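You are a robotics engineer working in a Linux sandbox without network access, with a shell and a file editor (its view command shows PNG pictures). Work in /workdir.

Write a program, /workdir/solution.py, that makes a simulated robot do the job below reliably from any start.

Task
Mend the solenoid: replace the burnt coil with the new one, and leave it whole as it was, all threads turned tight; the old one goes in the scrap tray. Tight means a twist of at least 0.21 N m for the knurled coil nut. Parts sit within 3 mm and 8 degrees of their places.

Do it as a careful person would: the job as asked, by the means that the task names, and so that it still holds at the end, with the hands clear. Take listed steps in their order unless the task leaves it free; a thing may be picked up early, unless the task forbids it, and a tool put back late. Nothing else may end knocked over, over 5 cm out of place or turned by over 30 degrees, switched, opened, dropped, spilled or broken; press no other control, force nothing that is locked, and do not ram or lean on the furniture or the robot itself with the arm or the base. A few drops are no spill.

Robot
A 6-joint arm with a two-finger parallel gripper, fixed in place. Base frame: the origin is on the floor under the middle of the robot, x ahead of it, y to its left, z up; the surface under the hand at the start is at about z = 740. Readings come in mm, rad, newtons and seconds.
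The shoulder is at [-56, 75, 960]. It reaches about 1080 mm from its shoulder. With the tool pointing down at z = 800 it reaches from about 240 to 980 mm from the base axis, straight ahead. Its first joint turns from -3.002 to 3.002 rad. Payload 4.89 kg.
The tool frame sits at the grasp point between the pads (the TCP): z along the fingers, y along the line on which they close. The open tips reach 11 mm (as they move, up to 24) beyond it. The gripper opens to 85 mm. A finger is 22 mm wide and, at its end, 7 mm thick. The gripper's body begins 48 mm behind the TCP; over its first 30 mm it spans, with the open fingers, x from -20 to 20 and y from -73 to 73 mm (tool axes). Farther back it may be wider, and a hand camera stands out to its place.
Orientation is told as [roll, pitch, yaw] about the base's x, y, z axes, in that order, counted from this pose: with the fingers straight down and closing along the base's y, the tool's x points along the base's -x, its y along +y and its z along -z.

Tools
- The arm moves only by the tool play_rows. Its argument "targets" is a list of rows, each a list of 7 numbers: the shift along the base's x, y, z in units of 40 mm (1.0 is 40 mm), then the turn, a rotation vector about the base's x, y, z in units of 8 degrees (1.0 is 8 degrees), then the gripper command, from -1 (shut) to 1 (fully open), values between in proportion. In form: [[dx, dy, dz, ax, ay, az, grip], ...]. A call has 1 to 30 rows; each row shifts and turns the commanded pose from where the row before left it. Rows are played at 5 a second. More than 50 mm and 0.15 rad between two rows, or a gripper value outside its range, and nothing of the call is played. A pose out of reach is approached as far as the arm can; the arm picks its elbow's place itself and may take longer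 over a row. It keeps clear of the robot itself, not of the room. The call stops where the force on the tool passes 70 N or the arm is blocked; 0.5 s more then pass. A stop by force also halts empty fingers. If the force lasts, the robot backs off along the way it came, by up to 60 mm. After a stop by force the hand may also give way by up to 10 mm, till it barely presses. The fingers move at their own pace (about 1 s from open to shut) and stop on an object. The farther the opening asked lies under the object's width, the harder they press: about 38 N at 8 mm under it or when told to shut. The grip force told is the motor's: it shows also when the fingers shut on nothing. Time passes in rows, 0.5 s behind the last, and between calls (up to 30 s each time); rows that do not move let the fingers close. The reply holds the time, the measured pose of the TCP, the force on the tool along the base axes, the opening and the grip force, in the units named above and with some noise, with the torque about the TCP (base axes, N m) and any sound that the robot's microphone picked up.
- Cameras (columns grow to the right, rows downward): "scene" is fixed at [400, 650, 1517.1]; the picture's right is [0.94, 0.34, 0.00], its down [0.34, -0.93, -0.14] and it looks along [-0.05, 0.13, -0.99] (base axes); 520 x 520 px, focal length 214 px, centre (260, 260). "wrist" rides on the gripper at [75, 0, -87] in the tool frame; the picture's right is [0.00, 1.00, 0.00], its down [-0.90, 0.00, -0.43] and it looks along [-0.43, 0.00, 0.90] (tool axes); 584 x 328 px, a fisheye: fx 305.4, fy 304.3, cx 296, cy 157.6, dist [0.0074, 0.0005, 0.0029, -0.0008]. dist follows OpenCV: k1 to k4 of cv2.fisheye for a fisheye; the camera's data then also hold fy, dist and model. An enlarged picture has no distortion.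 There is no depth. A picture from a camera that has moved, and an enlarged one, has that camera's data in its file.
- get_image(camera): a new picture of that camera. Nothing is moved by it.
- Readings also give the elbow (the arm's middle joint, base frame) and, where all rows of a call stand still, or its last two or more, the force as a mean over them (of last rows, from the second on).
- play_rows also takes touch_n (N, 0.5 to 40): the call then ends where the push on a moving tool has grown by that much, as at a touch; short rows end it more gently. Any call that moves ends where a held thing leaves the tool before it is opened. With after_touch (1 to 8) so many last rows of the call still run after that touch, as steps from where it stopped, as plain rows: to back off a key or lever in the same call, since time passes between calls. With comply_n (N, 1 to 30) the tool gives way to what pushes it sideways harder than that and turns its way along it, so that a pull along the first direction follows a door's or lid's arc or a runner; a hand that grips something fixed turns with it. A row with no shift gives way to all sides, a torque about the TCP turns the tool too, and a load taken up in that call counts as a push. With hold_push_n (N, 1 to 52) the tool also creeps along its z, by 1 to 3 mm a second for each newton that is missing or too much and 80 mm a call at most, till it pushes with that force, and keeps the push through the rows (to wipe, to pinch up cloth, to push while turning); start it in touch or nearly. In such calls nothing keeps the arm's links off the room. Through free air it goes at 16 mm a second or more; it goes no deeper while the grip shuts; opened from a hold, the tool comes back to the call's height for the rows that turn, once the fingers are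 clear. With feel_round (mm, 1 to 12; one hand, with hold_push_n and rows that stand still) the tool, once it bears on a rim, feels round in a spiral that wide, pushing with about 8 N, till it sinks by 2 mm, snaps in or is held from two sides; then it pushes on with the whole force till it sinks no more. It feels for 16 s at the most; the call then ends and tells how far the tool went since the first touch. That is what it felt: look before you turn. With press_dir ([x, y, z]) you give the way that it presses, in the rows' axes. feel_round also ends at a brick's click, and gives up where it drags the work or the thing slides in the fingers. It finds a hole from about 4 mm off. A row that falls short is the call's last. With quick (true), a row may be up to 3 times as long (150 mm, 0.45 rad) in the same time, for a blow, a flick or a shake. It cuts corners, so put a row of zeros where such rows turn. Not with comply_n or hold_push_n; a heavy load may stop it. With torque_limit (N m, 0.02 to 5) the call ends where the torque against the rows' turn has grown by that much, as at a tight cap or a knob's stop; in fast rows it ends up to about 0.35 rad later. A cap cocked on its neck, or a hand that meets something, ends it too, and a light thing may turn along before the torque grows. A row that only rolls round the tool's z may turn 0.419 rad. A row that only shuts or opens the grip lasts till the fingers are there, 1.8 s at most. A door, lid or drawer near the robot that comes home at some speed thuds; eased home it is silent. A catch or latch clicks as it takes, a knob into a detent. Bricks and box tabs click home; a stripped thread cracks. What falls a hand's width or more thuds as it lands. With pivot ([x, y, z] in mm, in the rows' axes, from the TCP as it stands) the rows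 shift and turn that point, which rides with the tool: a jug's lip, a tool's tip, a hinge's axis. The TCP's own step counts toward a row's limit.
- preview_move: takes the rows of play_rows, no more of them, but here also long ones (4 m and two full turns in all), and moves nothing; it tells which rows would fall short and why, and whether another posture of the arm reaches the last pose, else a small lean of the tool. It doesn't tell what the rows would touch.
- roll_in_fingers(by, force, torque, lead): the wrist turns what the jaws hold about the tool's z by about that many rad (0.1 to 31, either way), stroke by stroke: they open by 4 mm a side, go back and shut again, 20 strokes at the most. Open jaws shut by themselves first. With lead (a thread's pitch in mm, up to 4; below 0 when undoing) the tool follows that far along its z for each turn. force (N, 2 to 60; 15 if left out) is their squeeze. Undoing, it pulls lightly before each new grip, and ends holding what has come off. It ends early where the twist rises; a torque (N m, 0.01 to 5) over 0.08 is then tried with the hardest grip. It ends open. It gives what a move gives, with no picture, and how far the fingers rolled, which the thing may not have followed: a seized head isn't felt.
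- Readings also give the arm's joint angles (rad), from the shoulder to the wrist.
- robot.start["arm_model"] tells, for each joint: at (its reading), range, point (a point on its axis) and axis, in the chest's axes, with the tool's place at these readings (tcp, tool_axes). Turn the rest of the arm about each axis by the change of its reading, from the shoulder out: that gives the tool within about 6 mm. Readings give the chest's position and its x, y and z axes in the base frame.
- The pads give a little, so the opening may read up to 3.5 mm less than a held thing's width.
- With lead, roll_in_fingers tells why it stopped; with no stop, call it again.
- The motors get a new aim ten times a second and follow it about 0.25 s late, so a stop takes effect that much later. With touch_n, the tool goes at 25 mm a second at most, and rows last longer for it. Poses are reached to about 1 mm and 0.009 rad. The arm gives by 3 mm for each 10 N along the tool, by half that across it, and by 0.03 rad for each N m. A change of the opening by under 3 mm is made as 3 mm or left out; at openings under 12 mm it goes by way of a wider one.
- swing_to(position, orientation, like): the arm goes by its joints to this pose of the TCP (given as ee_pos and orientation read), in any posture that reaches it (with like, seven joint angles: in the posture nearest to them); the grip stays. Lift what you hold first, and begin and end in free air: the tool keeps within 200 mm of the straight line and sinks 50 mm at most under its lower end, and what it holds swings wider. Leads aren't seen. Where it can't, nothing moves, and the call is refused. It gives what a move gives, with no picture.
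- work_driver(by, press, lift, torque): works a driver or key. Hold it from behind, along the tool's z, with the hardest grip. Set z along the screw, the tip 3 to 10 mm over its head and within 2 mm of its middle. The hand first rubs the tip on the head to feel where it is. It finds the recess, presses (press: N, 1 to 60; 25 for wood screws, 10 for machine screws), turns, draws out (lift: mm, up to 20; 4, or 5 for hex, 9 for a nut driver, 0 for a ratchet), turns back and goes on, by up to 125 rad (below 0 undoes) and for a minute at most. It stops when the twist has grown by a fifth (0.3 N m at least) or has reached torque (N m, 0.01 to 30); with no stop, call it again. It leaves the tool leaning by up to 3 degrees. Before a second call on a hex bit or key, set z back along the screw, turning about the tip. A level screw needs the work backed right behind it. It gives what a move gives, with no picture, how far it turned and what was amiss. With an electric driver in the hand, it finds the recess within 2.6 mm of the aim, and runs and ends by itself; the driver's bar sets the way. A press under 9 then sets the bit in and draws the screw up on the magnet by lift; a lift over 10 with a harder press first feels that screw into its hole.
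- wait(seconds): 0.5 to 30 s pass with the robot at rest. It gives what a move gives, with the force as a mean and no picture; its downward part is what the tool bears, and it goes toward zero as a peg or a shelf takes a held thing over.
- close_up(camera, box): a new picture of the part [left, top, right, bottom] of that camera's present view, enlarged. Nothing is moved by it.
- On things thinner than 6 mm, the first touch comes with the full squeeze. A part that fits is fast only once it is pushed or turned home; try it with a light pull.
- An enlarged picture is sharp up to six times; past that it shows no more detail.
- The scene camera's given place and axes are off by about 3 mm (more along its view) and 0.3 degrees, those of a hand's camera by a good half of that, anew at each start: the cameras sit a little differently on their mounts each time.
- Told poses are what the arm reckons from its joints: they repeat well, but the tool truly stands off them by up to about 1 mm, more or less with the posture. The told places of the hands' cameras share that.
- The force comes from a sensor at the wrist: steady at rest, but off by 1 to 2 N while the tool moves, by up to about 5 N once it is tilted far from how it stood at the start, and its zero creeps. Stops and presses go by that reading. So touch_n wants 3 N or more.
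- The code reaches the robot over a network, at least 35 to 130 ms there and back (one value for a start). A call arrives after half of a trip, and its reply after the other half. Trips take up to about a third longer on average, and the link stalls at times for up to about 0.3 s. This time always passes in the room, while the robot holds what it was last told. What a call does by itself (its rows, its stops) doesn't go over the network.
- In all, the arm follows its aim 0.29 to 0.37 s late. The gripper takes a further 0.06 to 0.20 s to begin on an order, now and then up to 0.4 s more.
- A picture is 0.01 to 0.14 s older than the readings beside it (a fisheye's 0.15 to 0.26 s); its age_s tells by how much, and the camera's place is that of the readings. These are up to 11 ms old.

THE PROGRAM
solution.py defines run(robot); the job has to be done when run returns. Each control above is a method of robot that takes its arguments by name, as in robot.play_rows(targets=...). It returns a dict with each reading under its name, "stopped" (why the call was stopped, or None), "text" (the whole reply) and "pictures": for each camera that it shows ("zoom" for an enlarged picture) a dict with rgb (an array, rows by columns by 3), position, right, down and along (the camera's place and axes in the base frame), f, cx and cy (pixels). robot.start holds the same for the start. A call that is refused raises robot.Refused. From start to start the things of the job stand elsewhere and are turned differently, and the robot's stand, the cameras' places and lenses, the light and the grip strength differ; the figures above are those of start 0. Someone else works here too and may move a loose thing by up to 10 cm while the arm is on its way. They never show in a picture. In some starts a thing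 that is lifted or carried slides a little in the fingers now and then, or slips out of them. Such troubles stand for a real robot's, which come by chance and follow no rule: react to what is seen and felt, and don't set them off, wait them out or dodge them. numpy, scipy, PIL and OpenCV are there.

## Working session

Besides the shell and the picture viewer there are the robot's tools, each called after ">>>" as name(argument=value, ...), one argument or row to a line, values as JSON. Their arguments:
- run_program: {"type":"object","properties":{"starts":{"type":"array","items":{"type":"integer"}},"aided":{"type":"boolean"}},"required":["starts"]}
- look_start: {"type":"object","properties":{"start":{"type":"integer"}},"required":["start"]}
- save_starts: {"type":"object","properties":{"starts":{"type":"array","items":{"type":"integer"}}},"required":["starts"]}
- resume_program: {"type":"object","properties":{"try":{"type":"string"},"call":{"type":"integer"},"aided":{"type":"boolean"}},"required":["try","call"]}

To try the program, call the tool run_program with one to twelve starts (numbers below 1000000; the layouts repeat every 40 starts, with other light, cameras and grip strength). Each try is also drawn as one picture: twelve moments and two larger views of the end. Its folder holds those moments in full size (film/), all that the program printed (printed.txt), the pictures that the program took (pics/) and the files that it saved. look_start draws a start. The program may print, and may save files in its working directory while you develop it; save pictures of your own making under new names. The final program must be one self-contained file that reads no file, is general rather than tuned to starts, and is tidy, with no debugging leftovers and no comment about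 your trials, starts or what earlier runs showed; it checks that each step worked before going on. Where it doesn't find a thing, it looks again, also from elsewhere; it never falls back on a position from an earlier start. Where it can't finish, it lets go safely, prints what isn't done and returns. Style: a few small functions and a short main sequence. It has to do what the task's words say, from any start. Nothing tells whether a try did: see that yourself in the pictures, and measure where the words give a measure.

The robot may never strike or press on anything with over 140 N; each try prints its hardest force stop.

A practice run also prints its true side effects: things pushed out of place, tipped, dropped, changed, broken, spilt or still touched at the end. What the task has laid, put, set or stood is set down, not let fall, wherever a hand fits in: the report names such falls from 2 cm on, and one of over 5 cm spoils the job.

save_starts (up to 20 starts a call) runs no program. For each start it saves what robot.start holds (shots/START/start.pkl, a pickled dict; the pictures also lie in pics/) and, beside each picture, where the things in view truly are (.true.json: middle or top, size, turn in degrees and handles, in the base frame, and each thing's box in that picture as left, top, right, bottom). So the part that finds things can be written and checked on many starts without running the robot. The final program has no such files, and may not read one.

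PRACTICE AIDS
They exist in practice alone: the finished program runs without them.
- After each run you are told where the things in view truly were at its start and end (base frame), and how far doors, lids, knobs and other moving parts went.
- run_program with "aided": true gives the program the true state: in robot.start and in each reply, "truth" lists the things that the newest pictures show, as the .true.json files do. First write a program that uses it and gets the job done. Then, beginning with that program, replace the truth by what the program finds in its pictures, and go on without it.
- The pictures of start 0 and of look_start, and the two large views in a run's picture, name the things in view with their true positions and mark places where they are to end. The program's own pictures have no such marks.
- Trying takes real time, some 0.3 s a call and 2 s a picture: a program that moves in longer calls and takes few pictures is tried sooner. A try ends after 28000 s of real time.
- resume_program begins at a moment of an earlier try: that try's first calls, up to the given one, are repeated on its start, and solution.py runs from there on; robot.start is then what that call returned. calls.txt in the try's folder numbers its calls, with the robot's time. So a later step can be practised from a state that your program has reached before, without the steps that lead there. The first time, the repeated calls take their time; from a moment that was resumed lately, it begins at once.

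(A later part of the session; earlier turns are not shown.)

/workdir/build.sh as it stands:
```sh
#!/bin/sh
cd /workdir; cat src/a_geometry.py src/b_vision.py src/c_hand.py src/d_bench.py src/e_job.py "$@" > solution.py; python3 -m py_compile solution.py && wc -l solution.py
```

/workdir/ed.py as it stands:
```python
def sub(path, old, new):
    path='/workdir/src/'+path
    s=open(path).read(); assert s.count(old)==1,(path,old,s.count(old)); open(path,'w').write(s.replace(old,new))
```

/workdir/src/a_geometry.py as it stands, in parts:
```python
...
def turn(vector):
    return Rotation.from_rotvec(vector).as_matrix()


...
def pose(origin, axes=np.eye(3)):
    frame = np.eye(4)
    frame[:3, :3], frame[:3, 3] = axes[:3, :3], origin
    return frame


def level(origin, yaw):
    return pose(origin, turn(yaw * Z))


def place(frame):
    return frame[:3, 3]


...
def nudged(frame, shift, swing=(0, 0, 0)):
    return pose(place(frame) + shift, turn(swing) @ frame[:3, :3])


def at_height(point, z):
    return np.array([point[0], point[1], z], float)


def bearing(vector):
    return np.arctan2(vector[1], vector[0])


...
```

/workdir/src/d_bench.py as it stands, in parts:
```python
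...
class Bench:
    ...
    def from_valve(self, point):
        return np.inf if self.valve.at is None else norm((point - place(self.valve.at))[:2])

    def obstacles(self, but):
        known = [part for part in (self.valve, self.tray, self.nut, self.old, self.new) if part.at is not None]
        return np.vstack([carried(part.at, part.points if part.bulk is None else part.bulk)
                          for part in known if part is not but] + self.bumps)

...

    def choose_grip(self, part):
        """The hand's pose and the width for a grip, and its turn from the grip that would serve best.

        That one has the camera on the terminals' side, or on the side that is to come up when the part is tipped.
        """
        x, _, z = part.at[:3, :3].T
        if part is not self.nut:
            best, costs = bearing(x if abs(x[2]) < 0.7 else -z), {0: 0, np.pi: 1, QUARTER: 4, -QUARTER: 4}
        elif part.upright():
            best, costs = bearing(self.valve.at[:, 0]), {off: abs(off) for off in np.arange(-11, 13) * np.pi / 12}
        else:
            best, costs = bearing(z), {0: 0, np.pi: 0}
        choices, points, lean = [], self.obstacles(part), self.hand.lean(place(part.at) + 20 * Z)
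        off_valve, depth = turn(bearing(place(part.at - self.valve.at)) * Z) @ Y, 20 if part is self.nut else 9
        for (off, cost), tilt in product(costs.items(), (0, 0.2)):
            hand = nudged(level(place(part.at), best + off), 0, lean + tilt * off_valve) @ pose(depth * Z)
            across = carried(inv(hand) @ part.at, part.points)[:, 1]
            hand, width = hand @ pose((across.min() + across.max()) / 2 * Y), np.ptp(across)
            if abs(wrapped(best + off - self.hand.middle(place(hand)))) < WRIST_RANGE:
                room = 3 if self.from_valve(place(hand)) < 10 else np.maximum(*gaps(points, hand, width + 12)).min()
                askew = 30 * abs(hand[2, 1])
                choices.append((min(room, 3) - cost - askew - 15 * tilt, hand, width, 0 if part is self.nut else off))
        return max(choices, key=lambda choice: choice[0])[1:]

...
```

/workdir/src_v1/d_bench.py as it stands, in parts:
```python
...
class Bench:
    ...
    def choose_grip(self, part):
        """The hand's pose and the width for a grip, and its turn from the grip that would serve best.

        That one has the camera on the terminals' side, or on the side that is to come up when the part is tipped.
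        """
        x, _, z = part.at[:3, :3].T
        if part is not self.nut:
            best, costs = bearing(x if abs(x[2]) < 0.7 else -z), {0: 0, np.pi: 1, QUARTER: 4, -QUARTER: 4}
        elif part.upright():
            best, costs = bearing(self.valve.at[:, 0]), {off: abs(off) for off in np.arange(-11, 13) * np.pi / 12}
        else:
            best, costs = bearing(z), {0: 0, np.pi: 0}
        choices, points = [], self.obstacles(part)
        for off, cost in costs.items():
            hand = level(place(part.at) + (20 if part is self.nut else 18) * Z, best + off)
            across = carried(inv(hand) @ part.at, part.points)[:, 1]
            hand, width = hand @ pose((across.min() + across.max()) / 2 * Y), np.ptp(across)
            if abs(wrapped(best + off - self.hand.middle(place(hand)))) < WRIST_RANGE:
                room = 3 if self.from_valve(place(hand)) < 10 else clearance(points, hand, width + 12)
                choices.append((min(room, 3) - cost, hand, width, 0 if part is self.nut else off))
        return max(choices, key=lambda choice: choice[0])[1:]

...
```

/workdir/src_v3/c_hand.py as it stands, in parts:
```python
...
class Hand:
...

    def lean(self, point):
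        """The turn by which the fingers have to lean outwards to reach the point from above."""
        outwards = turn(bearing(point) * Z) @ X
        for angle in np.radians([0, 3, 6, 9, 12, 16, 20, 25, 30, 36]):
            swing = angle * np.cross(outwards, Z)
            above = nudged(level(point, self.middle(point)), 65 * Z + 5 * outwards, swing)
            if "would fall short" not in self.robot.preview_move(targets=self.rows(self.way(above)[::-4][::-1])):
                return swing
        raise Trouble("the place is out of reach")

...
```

>>> run_program(
  starts=[21,22,27,26],
  aided=true,
)

```text
start 21: the program ran to its end; ended at 572 s after 325 calls; force stops 0; side effects: none; picture: runs/033_start21/film.png
truly, at the start (base frame, mm): new coil middle [456.0, 618.0, 762.0], turned -118.0 degrees; knurled coil nut middle [643.0, 643.0, 860.0], turned -45.0 degrees; burnt coil middle [638.0, 638.0, 832.0], turned -45.0 degrees; scrap tray top [806.0, 509.0, 744.0], turned -45.0 degrees
truly, at the end (base frame, mm): new coil middle [669.0, 735.0, 762.0], turned -110.0 degrees; knurled coil nut middle [525.0, 694.0, 746.0], turned 94.0 degrees; burnt coil middle [801.0, 504.0, 766.0], turned -46.0 degrees; scrap tray top [806.0, 509.0, 744.0], turned -45.0 degrees; leaflet middle [788.0, 813.0, 873.0], turned -48.0 degrees; scrap tray middle [806.0, 509.0, 755.0], turned -45.0 degrees
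take_off_nut: the coil nut slipped out of the fingers
toss: the new coil slipped out of the fingers
PUT new coil 94 mm behind, r 995
  at [ 89.8  41.4 -71.3] r 1001 [-0. -0.  1.] grip tilt 12.0
RECOVERED 42
toss: the new coil is no longer there
PUT new coil 88 mm behind, r 986
  at [ 86.4  40.  -69.8] r 997 [ 0. -0.  1.] grip tilt 4.6
step: the arm fell short of its aim
  at [ 86.2  40.  -69.8] r 997 [-0. -0.  1.] grip tilt 4.6
step: the arm fell short of its aim
  at [ 86.8  40.1 -70.7] r 998 [-0. -0.  1.] grip tilt 4.6
step: the arm fell short of its aim
  at [ 86.3  40.  -69.8] r 997 [-0. -0.  1.] grip tilt 4.6
step: the arm fell short of its aim
LOST 65
calls 325 time 572.4

start 22: the program ran to its end; ended at 542 s after 255 calls; force stops 0; side effects: none; picture: runs/033_start22/film.png
truly, at the start (base frame, mm): new coil middle [661.0, 684.0, 762.0], turned 35.0 degrees; knurled coil nut middle [643.0, 573.0, 860.0], turned -45.0 degrees; burnt coil middle [638.0, 567.0, 832.0], turned -45.0 degrees; scrap tray top [806.0, 438.0, 744.0], turned -45.0 degrees
truly, at the end (base frame, mm): new coil middle [667.0, 637.0, 762.0], turned -60.0 degrees; knurled coil nut middle [498.0, 636.0, 746.0], turned 90.0 degrees; burnt coil middle [801.0, 432.0, 766.0], turned -45.0 degrees; scrap tray top [806.0, 438.0, 744.0], turned -45.0 degrees; scrap tray middle [806.0, 438.0, 755.0], turned -45.0 degrees
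PUT new coil 93 mm behind, r 955
  at [ 95.    0.1 -70. ] r 957 [-0.02 -0.    1.  ] grip tilt 0.0
step: the fingers missed the new coil
  at [112.8 -52.8 -70.1] r 979 [-0.02 -0.01  1.  ] grip tilt 6.0
RECOVERED 83
PUT new coil 78 mm behind, r 933
  at [ 69.7  27.  -69.8] r 931 [-0.01 -0.    1.  ] grip tilt 11.5
step: the arm fell short of its aim
  at [ 69.6  27.1 -69.8] r 930 [-0. -0.  1.] grip tilt 11.5
step: the arm fell short of its aim
  at [ 69.8  26.8 -69.6] r 931 [-0. -0.  1.] grip tilt 11.5
step: the arm fell short of its aim
  at [ 69.5  27.  -69.1] r 930 [-0. -0.  1.] grip tilt 11.5
step: the arm fell short of its aim
LOST 42
calls 255 time 541.8

start 27: the program ran to its end; ended at 712 s after 331 calls; force stops 0; side effects: none; picture: runs/033_start27/film.png
truly, at the start (base frame, mm): new coil middle [545.0, 709.0, 762.0], turned -90.0 degrees; burnt coil middle [603.0, 603.0, 832.0], turned -45.0 degrees; scrap tray top [771.0, 474.0, 744.0], turned -45.0 degrees
truly, at the end (base frame, mm): new coil middle [646.0, 674.0, 762.0], turned -74.0 degrees; knurled coil nut middle [449.0, 618.0, 746.0], turned 90.0 degrees; burnt coil middle [766.0, 467.0, 766.0], turned -45.0 degrees; scrap tray top [771.0, 474.0, 744.0], turned -45.0 degrees; scrap tray middle [771.0, 474.0, 755.0], turned -45.0 degrees; leaflet middle [696.0, 849.0, 873.0], turned -43.0 degrees
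PUT new coil 88 mm behind, r 948
  at [ 89.1  -8.8 -70.4] r 949 [-0.01 -0.01  1.  ] grip tilt 0.0
step: the new coil slipped out of the fingers
  at [-81.2   2.9 -71.1] r 779 [0.35 0.94 0.02] grip tilt 11.5
  at [-129.9   -0.5  -70.9] r 730 [ 0.99 -0.13  0.03] grip tilt 0.0
  at [-134.9  -11.7  -73.7] r 725 [-0.91 -0.42 -0.01] grip tilt 0.0
RECOVERED 170
PUT new coil 76 mm behind, r 908
  at [ 50.1  91.8 -70.4] r 914 [ 0.32  0.91 -0.25] grip tilt 0.0
RECOVERED 45
PUT new coil 80 mm behind, r 938
  at [ 80.4  16.  -70.4] r 941 [-0.01 -0.    1.  ] grip tilt 11.5
step: the arm fell short of its aim
  at [ 80.9  15.8 -70.8] r 941 [-0.02 -0.    1.  ] grip tilt 11.5
step: the arm fell short of its aim
  at [ 80.6  15.7 -70.9] r 941 [-0.01 -0.    1.  ] grip tilt 11.5
step: the arm fell short of its aim
  at [ 80.3  15.7 -69.9] r 941 [-0.02 -0.01  1.  ] grip tilt 11.5
step: the arm fell short of its aim
LOST 41
calls 331 time 711.9

start 26: the program ran to its end; ended at 425 s after 201 calls; force stops 0; side effects: none; picture: runs/033_start26/film.png
truly, at the start (base frame, mm): new coil middle [516.0, 725.0, 762.0], turned 90.0 degrees; knurled coil nut middle [573.0, 643.0, 860.0], turned -45.0 degrees; burnt coil middle [567.0, 638.0, 832.0], turned -45.0 degrees; scrap tray top [735.0, 509.0, 744.0], turned -45.0 degrees
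truly, at the end (base frame, mm): new coil middle [597.0, 713.0, 762.0], turned -73.0 degrees; knurled coil nut middle [646.0, 586.0, 747.0], turned 17.0 degrees; burnt coil middle [733.0, 502.0, 766.0], turned -45.0 degrees; scrap tray top [737.0, 507.0, 744.0], turned -45.0 degrees; scrap tray middle [737.0, 507.0, 755.0], turned -45.0 degrees
take_off_nut: the coil nut slipped out of the fingers
PUT new coil 78 mm behind, r 937
  at [ 73.8  29.1 -69.6] r 939 [-0.01 -0.01  1.  ] grip tilt 11.5
step: the arm fell short of its aim
  at [ 73.5  29.1 -70.2] r 938 [-0.01 -0.01  1.  ] grip tilt 11.5
step: the arm fell short of its aim
  at [ 73.6  29.  -69.9] r 938 [-0.01 -0.01  1.  ] grip tilt 11.5
step: the arm fell short of its aim
  at [ 73.4  29.4 -70.1] r 938 [-0.01 -0.01  1.  ] grip tilt 11.5
step: the arm fell short of its aim
LOST 39
calls 201 time 425.1
```

```bash
cd /workdir && python3 - <<'EOF'
from ed import sub
sub('c_hand.py', '''    def lean(self, point):
        """The turn by which the fingers have to lean outwards to reach the point from above."""
''', '''    def lean(self, point, wish=0 * Z):
        """The wished turn from upright, with the fingers pointed outwards as far as it takes to reach the point."""
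''')
sub('c_hand.py', "swing = angle * np.cross(outwards, Z)", "swing = wish + angle * np.cross(outwards, Z)")
sub('d_bench.py', '''    def choose_grip(self, part):
''', '''    def leans(self, point):
        """How the hand may lean to take a part from there. Beside the valve it must reach to lift it over that."""
        if not 10 < self.from_valve(point) < 110:
            return [self.hand.lean(point + 20 * Z)]
        high = at_height(point, place(self.valve.at)[2] + 45)
        lean, away = self.hand.lean(high), turn(bearing(point - place(self.valve.at)) * Z) @ Y
        return [lean] if lean.any() else [lean, self.hand.lean(high, 0.2 * away)]

    def choose_grip(self, part):
''')
sub('d_bench.py', '''        choices, points, lean = [], self.obstacles(part), self.hand.lean(place(part.at) + 20 * Z)
        off_valve, depth = turn(bearing(place(part.at - self.valve.at)) * Z) @ Y, 20 if part is self.nut else 9
        for (off, cost), tilt in product(costs.items(), (0, 0.2)):
            hand = nudged(level(place(part.at), best + off), 0, lean + tilt * off_valve) @ pose(depth * Z)
''', '''        choices, points = [], self.obstacles(part)
        for (off, cost), lean in product(costs.items(), self.leans(place(part.at))):
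            hand = nudged(level(place(part.at), best + off), 0, lean) @ pose((20 if part is self.nut else 9) * Z)
''')
sub('d_bench.py', '''                askew = 30 * abs(hand[2, 1])
                choices.append((min(room, 3) - cost - askew - 15 * tilt, hand,''', '''                askew = 30 * abs(hand[2, 1]) + 15 * norm(lean)
                choices.append((min(room, 3) - cost - askew, hand,''')
EOF
./build.sh src/z_dev.py src/z_far.py
```

```text
751 solution.py
```

>>> run_program(
  starts=[21,22,27,26],
  aided=true,
)

```text
start 21: the program ran to its end; ended at 478 s after 287 calls; force stops 0; side effects: none; picture: runs/034_start21/film.png
truly, at the start (base frame, mm): new coil middle [456.0, 618.0, 762.0], turned -118.0 degrees; knurled coil nut middle [643.0, 643.0, 860.0], turned -45.0 degrees; burnt coil middle [638.0, 638.0, 832.0], turned -45.0 degrees; scrap tray top [806.0, 509.0, 744.0], turned -45.0 degrees
truly, at the end (base frame, mm): new coil middle [716.0, 701.0, 762.0], turned -103.0 degrees; knurled coil nut middle [496.0, 707.0, 746.0], turned 94.0 degrees; burnt coil middle [801.0, 504.0, 766.0], turned -45.0 degrees; scrap tray top [806.0, 509.0, 744.0], turned -45.0 degrees; scrap tray middle [806.0, 509.0, 755.0], turned -45.0 degrees; leaflet middle [789.0, 813.0, 873.0], turned -47.0 degrees
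take_off_nut: the coil nut slipped out of the fingers
PUT new coil 98 mm behind, r 1006
  at [ 96.7 -17.  -70.4] r 1007 [-0.02  0.    1.  ] grip tilt 16.0
step: the fingers met something on their way to the new coil
  at [ 96.8 -16.9 -70.6] r 1007 [-0.01  0.    1.  ] grip tilt 16.0
step: the fingers met something on their way to the new coil
  at [ 96.2 -17.1 -69.9] r 1007 [-0.02  0.    1.  ] grip tilt 16.0
step: the fingers met something on their way to the new coil
  at [ 96.3 -17.  -70.1] r 1007 [-0.02  0.    1.  ] grip tilt 16.0
step: the fingers met something on their way to the new coil
LOST 94
calls 287 time 478.2

start 22: the program ran to its end; ended at 1133 s after 766 calls; force stops 0; side effects: none; picture: runs/034_start22/film.png
truly, at the start (base frame, mm): new coil middle [661.0, 684.0, 762.0], turned 35.0 degrees; knurled coil nut middle [643.0, 573.0, 860.0], turned -45.0 degrees; burnt coil middle [638.0, 567.0, 832.0], turned -45.0 degrees; scrap tray top [806.0, 438.0, 744.0], turned -45.0 degrees
truly, at the end (base frame, mm): new coil middle [638.0, 567.0, 832.0], turned -45.0 degrees; knurled coil nut middle [691.0, 623.0, 746.0], turned 129.0 degrees; burnt coil middle [802.0, 432.0, 766.0], turned -45.0 degrees; scrap tray top [806.0, 438.0, 744.0], turned -45.0 degrees; scrap tray middle [806.0, 438.0, 755.0], turned -45.0 degrees
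PUT new coil 93 mm behind, r 955
  at [ 95.4   3.  -70.9] r 957 [-0.03 -0.01  1.  ] grip tilt 6.0
RECOVERED 52
PUT new coil 78 mm behind, r 933
  at [ 71.2  28.4 -70.1] r 932 [-0.01 -0.    1.  ] grip tilt 0.0
RECOVERED 48
PUT new coil 93 mm behind, r 955
  at [ 94.5   6.9 -70.1] r 956 [-0.01 -0.    1.  ] grip tilt 6.0
RECOVERED 48
PUT coil nut 97 mm behind, r 931
  at [ 69.5  65.1 -87. ] r 930 [0. 0. 1.] grip tilt 0.0
RECOVERED 38
PUT coil nut 70 mm behind, r 932
step: the coil nut is not to be seen
step: the coil nut is not to be seen
step: the coil nut is not to be seen
step: the coil nut is not to be seen
LOST 372
calls 766 time 1132.5

start 27: the program ran to its end; ended at 1198 s after 656 calls; force stops 0; side effects: sv coil on the floor; picture: runs/034_start27/film.png
truly, at the start (base frame, mm): new coil middle [545.0, 709.0, 762.0], turned -90.0 degrees; burnt coil middle [603.0, 603.0, 832.0], turned -45.0 degrees; scrap tray top [771.0, 474.0, 744.0], turned -45.0 degrees
truly, at the end (base frame, mm): new coil middle [94.0, 285.0, 20.0], turned -39.0 degrees; knurled coil nut middle [449.0, 617.0, 746.0], turned 87.0 degrees; burnt coil middle [765.0, 466.0, 766.0], turned -46.0 degrees; scrap tray top [771.0, 474.0, 744.0], turned -45.0 degrees; scrap tray middle [771.0, 474.0, 755.0], turned -45.0 degrees
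toss: the new coil slipped out of the fingers
PUT new coil 76 mm behind, r 908
  at [ 16.7 108.6 -71.2] r 883 [0.22 0.98 0.02] grip tilt 0.0
step: the fingers missed the new coil
  at [  4.8 186.7 -71.2] r 884 [0.23 0.97 0.02] grip tilt 0.0
  at [-131.1   -7.3  -74.4] r 729 [0.91 0.42 0.  ] grip tilt 0.0
  at [-129.3   -2.3  -74.1] r 731 [-0.59  0.81 -0.01] grip tilt 0.0
RECOVERED 149
PUT new coil 80 mm behind, r 938
  at [ 80.9  16.5 -70.3] r 941 [-0.02 -0.01  1.  ] grip tilt 3.0
RECOVERED 46
PUT new coil 70 mm behind, r 919
  at [106.6  47.2 -72.1] r 968 [-0.32 -0.93 -0.16] grip tilt 3.0
  at [-130.3   -6.   -75.1] r 730 [ 0.6 -0.8  0. ] grip tilt 0.0
step: the new coil slipped out of the fingers
  at [-98.6  15.9 -74.1] r 761 [-0.84 -0.55 -0.01] grip tilt 0.0
RECOVERED 121
fit_new_coil: the new coil slipped out of the fingers
fit_new_coil: the new coil is not to be seen
fit_new_coil: the new coil is not to be seen
fit_new_coil: the new coil is not to be seen
fit_new_coil: the new coil is not to be seen
calls 656 time 1197.9

start 26: the program ran to its end; ended at 1400 s after 778 calls; force stops 0; side effects: none; picture: runs/034_start26/film.png
truly, at the start (base frame, mm): new coil middle [516.0, 725.0, 762.0], turned 90.0 degrees; knurled coil nut middle [573.0, 643.0, 860.0], turned -45.0 degrees; burnt coil middle [567.0, 638.0, 832.0], turned -45.0 degrees; scrap tray top [735.0, 509.0, 744.0], turned -45.0 degrees
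truly, at the end (base frame, mm): 
take_off_nut: the coil nut slipped out of the fingers
PUT new coil 78 mm behind, r 937
  at [ 76.   29.9 -69.6] r 941 [-0.   -0.01  1.  ] grip tilt 3.0
step: the new coil slipped out of the fingers
  at [-48.4 130.6 -69.9] r 833 [ 0.01 -0.01 -1.  ] grip tilt 0.0
  at [-128.5   -1.8  -74. ] r 735 [-0.4   0.92  0.  ] grip tilt 0.0
RECOVERED 128
toss: the new coil slipped out of the fingers
toss: the new coil slipped out of the fingers
toss: the new coil slipped out of the fingers
  at [-96.1 -17.8 -70.3] r 766 [0.77 0.63 0.03] grip tilt 0.0
  at [-127.8    0.5  -71.2] r 736 [ 0.99 -0.15  0.03] grip tilt 0.0
  at [-133.1  -16.1  -75.3] r 729 [-0.9  -0.43 -0.01] grip tilt 0.0
RECOVERED 126
PUT new coil 77 mm behind, r 911
  at [ 53.6  86.  -64.5] r 925 [-0.08  0.24  0.97] grip tilt 0.0
step: the new coil slipped out of the fingers
  at [ -86.3 -153.8  -78.8] r 783 [ 0.81 -0.59 -0.03] grip tilt 0.0
RECOVERED 102
fit_new_coil: the new coil slipped out of the fingers
PUT coil nut 100 mm behind, r 963
  at [103.1  11.8 -85.7] r 967 [0. 0. 1.] grip tilt 9.0
step: the coil nut slipped out of the fingers
RECOVERED 41
PUT coil nut 91 mm behind, r 913
  at [ 41.7  80.4 -80.5] r 913 [0. 0. 1.] grip tilt 0.0
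RECOVERED 42
toss: the coil nut slipped out of the fingers
toss: the coil nut slipped out of the fingers
PUT coil nut 97 mm behind, r 960
  at [ 98.4   7.  -86.2] r 962 [0. 0. 1.] grip tilt 9.0
RECOVERED 42
calls 778 time 1399.6
```

```bash
cd /workdir && echo "== 21"; grep -n -B8 -m1 "met something" runs/034_start21/log.txt | cut -c1-280; echo "== 27"; grep -n -B14 -A3 "fit_new_coil: the new coil slipped" runs/034_start27/log.txt | cut -c1-300; echo "== 22"; sed -n '/PUT coil nut 70/,$p' runs/034_start22/log.txt | grep -E "SEES|get_image" | head -50 | cut -c1-170; cat falls.py | head -40
```

```text
== 21
214-SEES new coil 0.929 [723.6, 699.6, 761.3] yaw -13.1 z-axis [-0.02, 0.0, 1.0] err [0.3, 0.4, -0.8] true yaw -103.0 tilt 0 cpu 0.1
215- #197 preview would fall short: row 1, 2 (row 1: joint 3 at its end (1 is at the shoulder); short by 11.0 mm and 0.192 rad; no clear posture reaches the last pose f
216- #198 preview would fall short: row 1, 2 (row 1: joint 3 at its end (1 is at the shoulder); short by 9.0 mm and 0.14 rad; no clear posture reaches the last pose fro
217- #199 preview would fall short: row 1, 2 (row 1: joint 3 at its end (1 is at the shoulder); short by 7.0 mm and 0.105 rad; no clear posture reaches the last pose fr
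218- #200 preview would fall short: row 2 (row 2: joint 3 at its end (1 is at the shoulder); short by 28.0 mm and 0.454 rad; no clear posture reaches the last pose from
219- #201 preview would fall short: row 2 (row 2: joint 3 at its end (1 is at the shoulder); short by 22.0 mm and 0.349 rad; no clear posture reaches the last pose from
220- #203 392.1 n=1 d=[-0.3, -0.5, -0.2] r=[-0.0, -0.0, 0.0]  -> [721.9, 697.5, 892.7] [0.236, -0.146, -0.251] F[-0.1, 1.3, -0.1] T-0.02 w61.2 g0.0 
221- #204 397.8 n=25 d=[-0.0, 0.1, -123.0] r=[-0.0, -0.0, 0.0] {'touch_n': 6} -> [722.1, 697.9, 780.8] [0.234, -0.146, -0.249] F[-0.1, 0.7, 0.4] T0.0 w61.2 g0.2 {'stopped in row 25': 'the force on the tool changed by as much as was asked; the commanded p'}
222:PRINT step: the fingers met something on their way to the new coil
== 27
479- #462 920.2 n=1 d=[5.5, -22.4, 0.0] r=[-0.0, -0.0, -0.08]  -> [522.7, 492.3, 924.4] [0.002, 0.0, 0.335] F[-0.7, 0.4, 0.2] T0.0 w85.2 g0.1 
480- #463 921.4 n=2 d=[0.0, 0.0, 0.0] r=[0.0, 0.0, -0.0]  -> [522.8, 492.5, 924.4] [0.002, 0.0, 0.335] F[-0.83, 0.15, -0.08] T0.0 w85.2 g0.0 
481- #464 close_up {'camera': 'wrist', 'box': [224, 38, 369, 184]}
482-SEES new coil 0.950 [522.9, 492.8, 762.5] yaw 109.3 z-axis [-0.0, 0.0, 1.0] err [1.4, -0.2, 0.5] true yaw 19.0 tilt 0 cpu 1.6
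483- #466 927.2 n=16 d=[0.0, 0.4, -81.9] r=[-0.0, -0.0, 1.57]  -> [523.5, 492.8, 843.2] [0.003, -0.002, 1.908] F[-0.6, 0.1, 0.5] T0.0 w52.4 g0.0 
484- #467 928.4 n=2 d=[0.0, 0.0, 0.0] r=[0.0, 0.0, 0.0]  -> [523.4, 492.7, 843.3] [0.003, -0.002, 1.908] F[-0.74, -0.29, 0.31] T0.0 w52.4 g0.0 
485- #468 close_up {'camera': 'wrist', 'box': [194, 46, 401, 253]}
486-SEES new coil 0.953 [522.3, 493.4, 761.5] yaw 109.3 z-axis [-0.0, 0.0, 1.0] err [0.7, 0.3, -0.5] true yaw 19.0 tilt 0 cpu 0.1
487- #470 929.6 n=1 d=[-0.9, 0.6, -21.1] r=[-0.0, -0.0, 0.0]  -> [522.4, 492.9, 821.8] [0.003, 0.0, 1.908] F[-0.7, 0.1, 0.2] T0.01 w52.4 g0.1 
488- #471 932.6 n=11 d=[-0.0, 0.2, -51.5] r=[0.0, -0.0, -0.0] {'touch_n': 6} -> [522.3, 493.4, 770.6] [0.003, 0.0, 1.908] F[-1.2, -0.3, 0.2] T0.01 w52.4 g0.1 
489- #472 934.4 n=3 d=[0.0, 0.0, 0.0] r=[0.0, 0.0, 0.0]  -> [522.3, 493.4, 770.8] [0.003, 0.0, 1.908] F[-1.23, -0.17, 0.26] T0.01 w40.0 g35.5 
490- #473 937.8 n=7 d=[0.0, 0.0, 68.3] r=[-0.0, 0.0, 0.0] {'touch_n': 25} -> [522.0, 493.3, 838.7] [0.002, 0.0, 1.908] F[-0.9, -0.4, -2.2] T0.0 w40.0 g35.3 
491- #474 941.9 n=18 d=[86.6, 114.0, 99.0] r=[0.0, 0.0, -1.12]  -> [595.8, 590.6, 938.7] [-0.004, 0.0, 0.793] F[-1.2, -0.6, 0.0] T0.0 w6.4 g1.0 {'heard': 'thud', 'stopped in row 17': 'the held thing left the tool; the commanded pose is now the measured o'}
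492- #475 946.5  {'seconds': 4} -> [595.8, 590.5, 938.3] [-0.004, -0.002, 0.793] F[-1.09, -0.49, -0.05] T0.0 w0.0 g27.9 {'heard': 'thud'}
493:PRINT fit_new_coil: the new coil slipped out of the fingers
494- #476 948.3 n=3 d=[0.0, 0.0, 0.0] r=[-0.0, 0.0, -0.0]  -> [595.8, 590.5, 938.3] [-0.004, -0.002, 0.793] F[-1.05, -0.47, -0.05] T0.0 w17.9 g0.0 
495- #477 951.1 n=6 d=[0.0, 0.0, 51.0] r=[0.0, -0.0, -0.0] {'touch_n': 25} -> [595.6, 590.3, 989.2] [-0.004, -0.002, 0.793] F[-1.3, 0.1, -1.1] T0.01 w17.9 g0.0 
496- #478 954.2 n=12 d=[0.1, 0.1, -1.0] r=[0.0, 0.0, -1.57]  -> [595.6, 590.7, 988.6] [-0.003, -0.004, -0.782] F[-0.7, -0.5, -0.8] T-0.01 w17.9 g0.0 
== 22
SEES coil nut 0.843 [698.5, 625.9, 733.0] yaw -39.0 z-axis [0.0, 0.0, 1.0] err [7.5, 2.9, -13.0] true yaw 129.0 tilt 0 cpu 0.6
 #395 get_image {'camera': 'wrist'}
SEES coil nut 0.090 [742.4, 669.7, 703.4] yaw -118.0 z-axis [0.0, 0.0, 1.0] err [51.4, 46.7, -42.6] true yaw 129.0 tilt 0 cpu 0.5
SEES coil nut 0.615 [600.4, 556.8, 860.6] yaw 161.0 z-axis [-0.95, 0.32, 0.0] err [-90.6, -66.2, 114.6] true yaw 129.0 tilt 0 cpu 0.5
SEES coil nut 0.677 [616.5, 535.5, 857.5] yaw 47.9 z-axis [0.67, 0.74, 0.0] err [-74.5, -87.5, 111.5] true yaw 129.0 tilt 0 cpu 0.5
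SEES coil nut 0.372 [785.2, 740.2, 798.0] yaw 22.9 z-axis [0.92, 0.39, 0.0] err [94.2, 117.2, 52.0] true yaw 129.0 tilt 0 cpu 0.5
SEES coil nut 0.269 [894.3, 592.9, 787.4] yaw 12.4 z-axis [0.0, 0.0, 1.0] err [203.3, -30.1, 41.4] true yaw 129.0 tilt 0 cpu 0.5
 #408 get_image {'camera': 'wrist'}
SEES coil nut 0.281 [881.4, 586.3, 798.0] yaw -124.3 z-axis [-0.56, -0.83, 0.0] err [190.4, -36.7, 52.0] true yaw 129.0 tilt 0 cpu 0.6
SEES coil nut 0.412 [907.9, 577.3, 792.9] yaw -149.5 z-axis [-0.86, -0.51, 0.0] err [216.9, -45.7, 46.9] true yaw 129.0 tilt 0 cpu 0.6
SEES coil nut 0.757 [922.3, 550.4, 791.1] yaw -58.2 z-axis [0.53, -0.85, 0.0] err [231.3, -72.6, 45.1] true yaw 129.0 tilt 0 cpu 0.6
SEES coil nut 0.696 [697.7, 621.9, 746.8] yaw -171.9 z-axis [-0.99, -0.14, 0.0] err [6.7, -1.1, 0.8] true yaw 129.0 tilt 0 cpu 0.6
SEES coil nut 0.637 [639.2, 517.5, 857.5] yaw 127.8 z-axis [-0.61, 0.79, 0.0] err [-51.8, -105.5, 111.5] true yaw 129.0 tilt 0 cpu 0.6
 #421 get_image {'camera': 'wrist'}
SEES coil nut 0.365 [789.9, 736.9, 796.9] yaw 41.2 z-axis [0.75, 0.66, 0.0] err [98.9, 113.9, 50.9] true yaw 129.0 tilt 0 cpu 0.5
SEES coil nut 0.502 [909.7, 636.6, 764.1] yaw 106.1 z-axis [-0.28, 0.96, 0.0] err [218.7, 13.6, 18.1] true yaw 129.0 tilt 0 cpu 0.5
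SEES coil nut 0.466 [660.6, 612.2, 791.2] yaw 119.8 z-axis [-0.5, 0.87, 0.0] err [-30.4, -10.8, 45.2] true yaw 129.0 tilt 0 cpu 0.6
SEES coil nut 0.660 [595.6, 565.3, 855.1] yaw -32.4 z-axis [0.84, -0.54, 0.0] err [-95.4, -57.7, 109.1] true yaw 129.0 tilt 0 cpu 0.5
SEES coil nut 0.242 [719.6, 538.4, 703.4] yaw -45.4 z-axis [0.0, 0.0, 1.0] err [28.6, -84.6, -42.6] true yaw 129.0 tilt 0 cpu 0.6
 #434 get_image {'camera': 'wrist'}
SEES coil nut 0.802 [673.3, 619.9, 776.8] yaw 35.2 z-axis [0.0, 0.0, 1.0] err [-17.7, -3.1, 30.8] true yaw 129.0 tilt 0 cpu 0.5
SEES coil nut 0.653 [600.6, 596.0, 851.2] yaw 122.9 z-axis [-0.54, 0.84, 0.0] err [-90.4, -27.0, 105.2] true yaw 129.0 tilt 0 cpu 0.5
SEES coil nut 0.468 [605.1, 580.9, 790.4] yaw -58.0 z-axis [0.0, 0.0, 1.0] err [-85.9, -42.1, 44.4] true yaw 129.0 tilt 0 cpu 0.6
SEES coil nut 0.660 [899.7, 608.0, 797.1] yaw 98.7 z-axis [-0.15, 0.99, 0.0] err [208.7, -15.0, 51.1] true yaw 129.0 tilt 0 cpu 0.5
SEES coil nut 0.697 [932.9, 577.3, 782.9] yaw 179.3 z-axis [-1.0, 0.01, 0.0] err [241.9, -45.7, 36.9] true yaw 129.0 tilt 0 cpu 0.6
 #447 get_image {'camera': 'wrist'}
SEES coil nut 0.665 [586.3, 582.0, 858.0] yaw 130.8 z-axis [-0.65, 0.76, 0.0] err [-104.7, -41.0, 112.0] true yaw 129.0 tilt 0 cpu 0.6
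SEES coil nut 0.503 [609.5, 559.7, 798.0] yaw -17.1 z-axis [0.96, -0.29, 0.0] err [-81.5, -63.3, 52.0] true yaw 129.0 tilt 0 cpu 0.5
SEES coil nut 0.412 [650.5, 604.9, 786.9] yaw 75.7 z-axis [0.0, 0.0, 1.0] err [-40.5, -18.1, 40.9] true yaw 129.0 tilt 0 cpu 0.6
SEES coil nut 0.369 [812.7, 740.6, 787.4] yaw 66.6 z-axis [0.0, 0.0, 1.0] err [121.7, 117.6, 41.4] true yaw 129.0 tilt 0 cpu 0.6
SEES coil nut 0.453 [899.5, 598.1, 798.0] yaw 10.2 z-axis [0.98, 0.18, 0.0] err [208.5, -24.9, 52.0] true yaw 129.0 tilt 0 cpu 0.6
 #460 get_image {'camera': 'wrist'}
SEES coil nut 0.578 [623.7, 528.1, 785.0] yaw -100.5 z-axis [0.0, 0.0, 1.0] err [-67.3, -94.9, 39.0] true yaw 129.0 tilt 0 cpu 0.5
SEES coil nut 0.682 [611.4, 500.3, 866.9] yaw -43.7 z-axis [0.72, -0.69, 0.0] err [-79.6, -122.7, 120.9] true yaw 129.0 tilt 0 cpu 0.5
SEES coil nut 0.681 [591.5, 523.1, 860.1] yaw 102.0 z-axis [0.0, 0.0, 1.0] err [-99.5, -99.9, 114.1] true yaw 129.0 tilt 0 cpu 0.6
SEES coil nut 0.605 [601.5, 552.7, 790.0] yaw -2.6 z-axis [1.0, -0.05, 0.0] err [-89.5, -70.3, 44.0] true yaw 129.0 tilt 0 cpu 0.5
SEES coil nut 0.585 [930.0, 553.9, 788.1] yaw -43.1 z-axis [0.73, -0.68, 0.0] err [239.0, -69.1, 42.1] true yaw 129.0 tilt 0 cpu 0.6
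 #473 get_image {'camera': 'wrist'}
SEES coil nut 0.704 [916.2, 547.3, 794.7] yaw -50.1 z-axis [0.64, -0.77, 0.0] err [225.2, -75.7, 48.7] true yaw 129.0 tilt 0 cpu 0.6
SEES coil nut 0.675 [688.1, 581.6, 813.5] yaw 26.6 z-axis [0.89, 0.45, 0.0] err [-2.9, -41.4, 67.5] true yaw 129.0 tilt 0 cpu 0.5
SEES coil nut 0.447 [913.3, 584.1, 781.9] yaw 1.4 z-axis [0.0, 0.0, 1.0] err [222.3, -38.9, 35.9] true yaw 129.0 tilt 0 cpu 0.6
SEES coil nut 0.693 [688.5, 596.8, 779.4] yaw 36.1 z-axis [0.0, 0.0, 1.0] err [-2.5, -26.2, 33.4] true yaw 129.0 tilt 0 cpu 0.5
SEES coil nut 0.261 [875.2, 581.2, 798.0] yaw 49.9 z-axis [0.64, 0.77, 0.0] err [184.2, -41.8, 52.0] true yaw 129.0 tilt 0 cpu 0.6
SEES coil nut 0.837 [699.2, 626.1, 731.8] yaw -35.0 z-axis [0.0, 0.0, 1.0] err [8.2, 3.1, -14.2] true yaw 129.0 tilt 0 cpu 0.6
 #489 get_image {'camera': 'wrist'}
SEES coil nut 0.041 [735.1, 664.6, 714.0] yaw 89.1 z-axis [0.02, 1.0, 0.0] err [44.1, 41.6, -32.0] true yaw 129.0 tilt 0 cpu 0.5
SEES coil nut 0.599 [598.9, 556.4, 866.4] yaw -21.4 z-axis [0.93, -0.37, 0.0] err [-92.1, -66.6, 120.4] true yaw 129.0 tilt 0 cpu 0.5
SEES coil nut 0.671 [616.9, 536.3, 855.7] yaw 46.7 z-axis [0.69, 0.73, 0.0] err [-74.1, -86.7, 109.7] true yaw 129.0 tilt 0 cpu 0.5
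SEES coil nut 0.359 [786.3, 738.4, 798.0] yaw 30.1 z-axis [0.86, 0.5, 0.0] err [95.3, 115.4, 52.0] true yaw 129.0 tilt 0 cpu 0.5
SEES coil nut 0.299 [892.5, 593.1, 792.4] yaw 36.3 z-axis [0.81, 0.59, 0.0] err [201.5, -29.9, 46.4] true yaw 129.0 tilt 0 cpu 0.6
import re,sys,numpy as np,ast
c,s=np.cos(np.pi/4),np.sin(np.pi/4)
vf=lambda p,v:np.round([(p[0]-v[0])*c+(p[1]-v[1])*s,-(p[0]-v[0])*s+(p[1]-v[1])*c,p[2]]).astype(int).tolist()
for d in sys.argv[1:]:
    L=open(d+'/log.txt').read().split('\n'); v=None
    for i,l in enumerate(L):
        m=re.match(r'SEES valve 0\.[89]\d+ (\[.*?\])',l)
        if m: v=ast.literal_eval(m[1])
        m=re.match(r'PRINT TOSS (.*) from',l) or re.match(r'PRINT .*: the (.*) slipped',l)
        if m:
            at=[re.search(r'-> (\[.*?\]) (\[.*?\])',k) for k in L[i-3:i]]; at=[a for a in at if a][-1]; p=ast.literal_eval(at[1]); end='?'
            for k in L[i:]:
                n=re.match(r'SEES '+m[1]+r' ([\d.]+) (\[.*?\]).*err (\[.*?\]) true yaw \S+ tilt (\S+)',k)
                if n: q=np.array(ast.literal_eval(n[2]))-ast.literal_eval(n[3]); end=f'{vf(q,v)} tilt {n[4]} moved {np.hypot(*(q-p)[:2]):.0f}'; break
                if 'not to be seen' in k: break
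            print(d[5:], 'toss' if 'TOSS' in l else 'slip', m[1], vf(p,v), '->', end)
```

View /workdir/runs/034_start21/film.png

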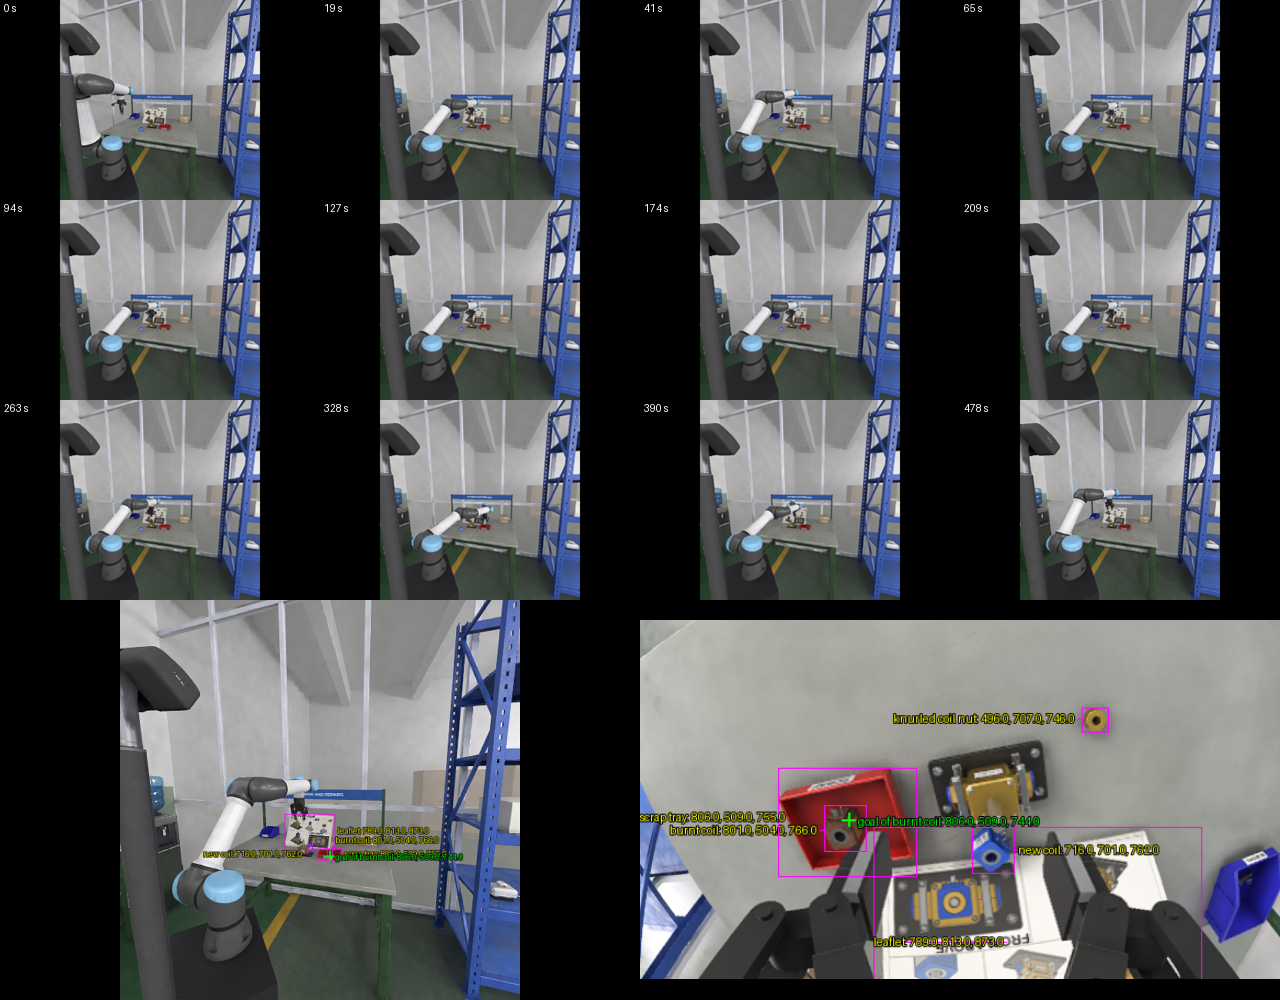

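```bash
cd /workdir && python3 falls.py $(ls -d runs/0{16,17,18,19,20,21,22,23,24,25,26,29,30,33,34}_* 2>/dev/null | while read d; do [ -f $d/log.txt ] && echo $d; done) 2>&1 | grep slip
```

```text
016_start3 slip coil nut [-123, -45, 822] -> [-113, -42, 746] tilt 0 moved 10
016_start3 slip new coil [-55, 17, 914] -> [-74, -14, 760] tilt 90 moved 37
016_start3 slip new coil [-172, 57, 828] -> [-71, -78, 767] tilt 90 moved 168
016_start3 slip new coil [-180, 64, 824] -> [-185, 123, 764] tilt 180 moved 60
016_start6 slip new coil [-161, 68, 817] -> [-161, 69, 762] tilt 0 moved 1
016_start7 slip coil nut [-75, -41, 806] -> [-70, -57, 746] tilt 0 moved 17
022_start3 slip coil nut [-59, 148, 788] -> [-59, 148, 746] tilt 0 moved 0
023_start14 slip burnt coil [-78, 10, 914] -> [-103, -40, 758] tilt 90 moved 56
023_start14 slip new coil [-133, 7, 840] -> [-69, 99, 761] tilt 180 moved 112
023_start14 slip coil nut [-58, 109, 811] -> [-29, 110, 746] tilt 0 moved 28
023_start17 slip new coil [1, -1, 912] -> [0, 0, 832] tilt 0 moved 1
023_start17 slip coil nut [-44, 98, 787] -> [-46, 100, 746] tilt 0 moved 3
023_start17 slip coil nut [-29, 121, 789] -> [-32, 119, 746] tilt 0 moved 4
025_start19 slip coil nut [2, 2, 908] -> [0, 0, 871] tilt 0 moved 3
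025_start40 slip new coil [2, -5, 929] -> [120, 348, 766] tilt 90 moved 372
025_start42 slip burnt coil [0, 1, 890] -> [-2, 1, 832] tilt 0 moved 3
025_start44 slip new coil [-123, 97, 814] -> [-129, 95, 762] tilt 0 moved 7
025_start46 slip coil nut [-35, 83, 855] -> [10, 122, 746] tilt 0 moved 60
025_start46 slip coil nut [5, 50, 904] -> [-8, 113, 746] tilt 0 moved 64
025_start47 slip burnt coil [2, 0, 911] -> [0, 0, 832] tilt 0 moved 2
025_start47 slip new coil [-129, 1, 840] -> [-120, 12, 762] tilt 0 moved 14
026_start52 slip new coil [-19, 61, 916] -> [-134, 90, 771] tilt 149 moved 119
026_start52 slip new coil [-59, -30, 938] -> [-101, -84, 765] tilt 0 moved 68
026_start53 slip coil nut [2, 86, 851] -> [4, 132, 746] tilt 0 moved 46
029_start81 slip new coil [-104, 108, 808] -> [-80, 125, 762] tilt 0 moved 30
029_start81 slip new coil [-80, 125, 831] -> [-47, 119, 762] tilt 0 moved 33
029_start81 slip new coil [1, 0, 886] -> [0, -1, 832] tilt 0 moved 1
029_start85 slip new coil [7, 90, 879] -> [73, 61, 766] tilt 90 moved 71
030_start47 slip new coil [-122, 53, 814] -> [-129, 49, 762] tilt 0 moved 8
030_start47 slip new coil [-64, 2, 844] -> [-63, 11, 762] tilt 0 moved 9
033_start21 slip coil nut [-57, 147, 791] -> [-47, 118, 746] tilt 0 moved 32
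033_start21 slip new coil [-103, -4, 888] -> [-112, -2, 762] tilt 0 moved 9
033_start26 slip coil nut [0, -1, 910] -> [9, -92, 747] tilt 180 moved 91
033_start27 slip new coil [-129, -1, 839] -> [-72, -1, 760] tilt 90 moved 57
034_start21 slip coil nut [1, -1, 909] -> [0, -2, 871] tilt 0 moved 1
034_start26 slip coil nut [0, -1, 909] -> [-3, 0, 871] tilt 0 moved 2
034_start26 slip new coil [-131, -2, 816] -> [-132, -2, 760] tilt 90 moved 1
034_start26 slip new coil [-86, 4, 926] -> [-81, 66, 757] tilt 90 moved 63
034_start26 slip new coil [-37, 29, 938] -> [-109, 24, 764] tilt 0 moved 72
034_start26 slip new coil [-94, 24, 850] -> [-100, -18, 758] tilt 90 moved 43
034_start26 slip new coil [-137, 1, 838] -> [-97, -152, 767] tilt 90 moved 158
034_start26 slip new coil [-60, -6, 939] -> [-117, 1, 766] tilt 0 moved 58
034_start26 slip coil nut [-133, -1, 795] -> [-130, -13, 746] tilt 0 moved 12
034_start26 slip coil nut [-39, 18, 909] -> [94, 8, 747] tilt 180 moved 134
034_start26 slip coil nut [-102, 21, 824] -> [94, 8, 747] tilt 180 moved 197
034_start27 slip new coil [1, -5, 942] -> [-109, -122, 764] tilt 90 moved 161
034_start27 slip new coil [-132, -4, 802] -> [-100, 16, 760] tilt 90 moved 38
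034_start27 slip new coil [-22, -3, 938] -> [-592, 129, 24] tilt 90 moved 586
```

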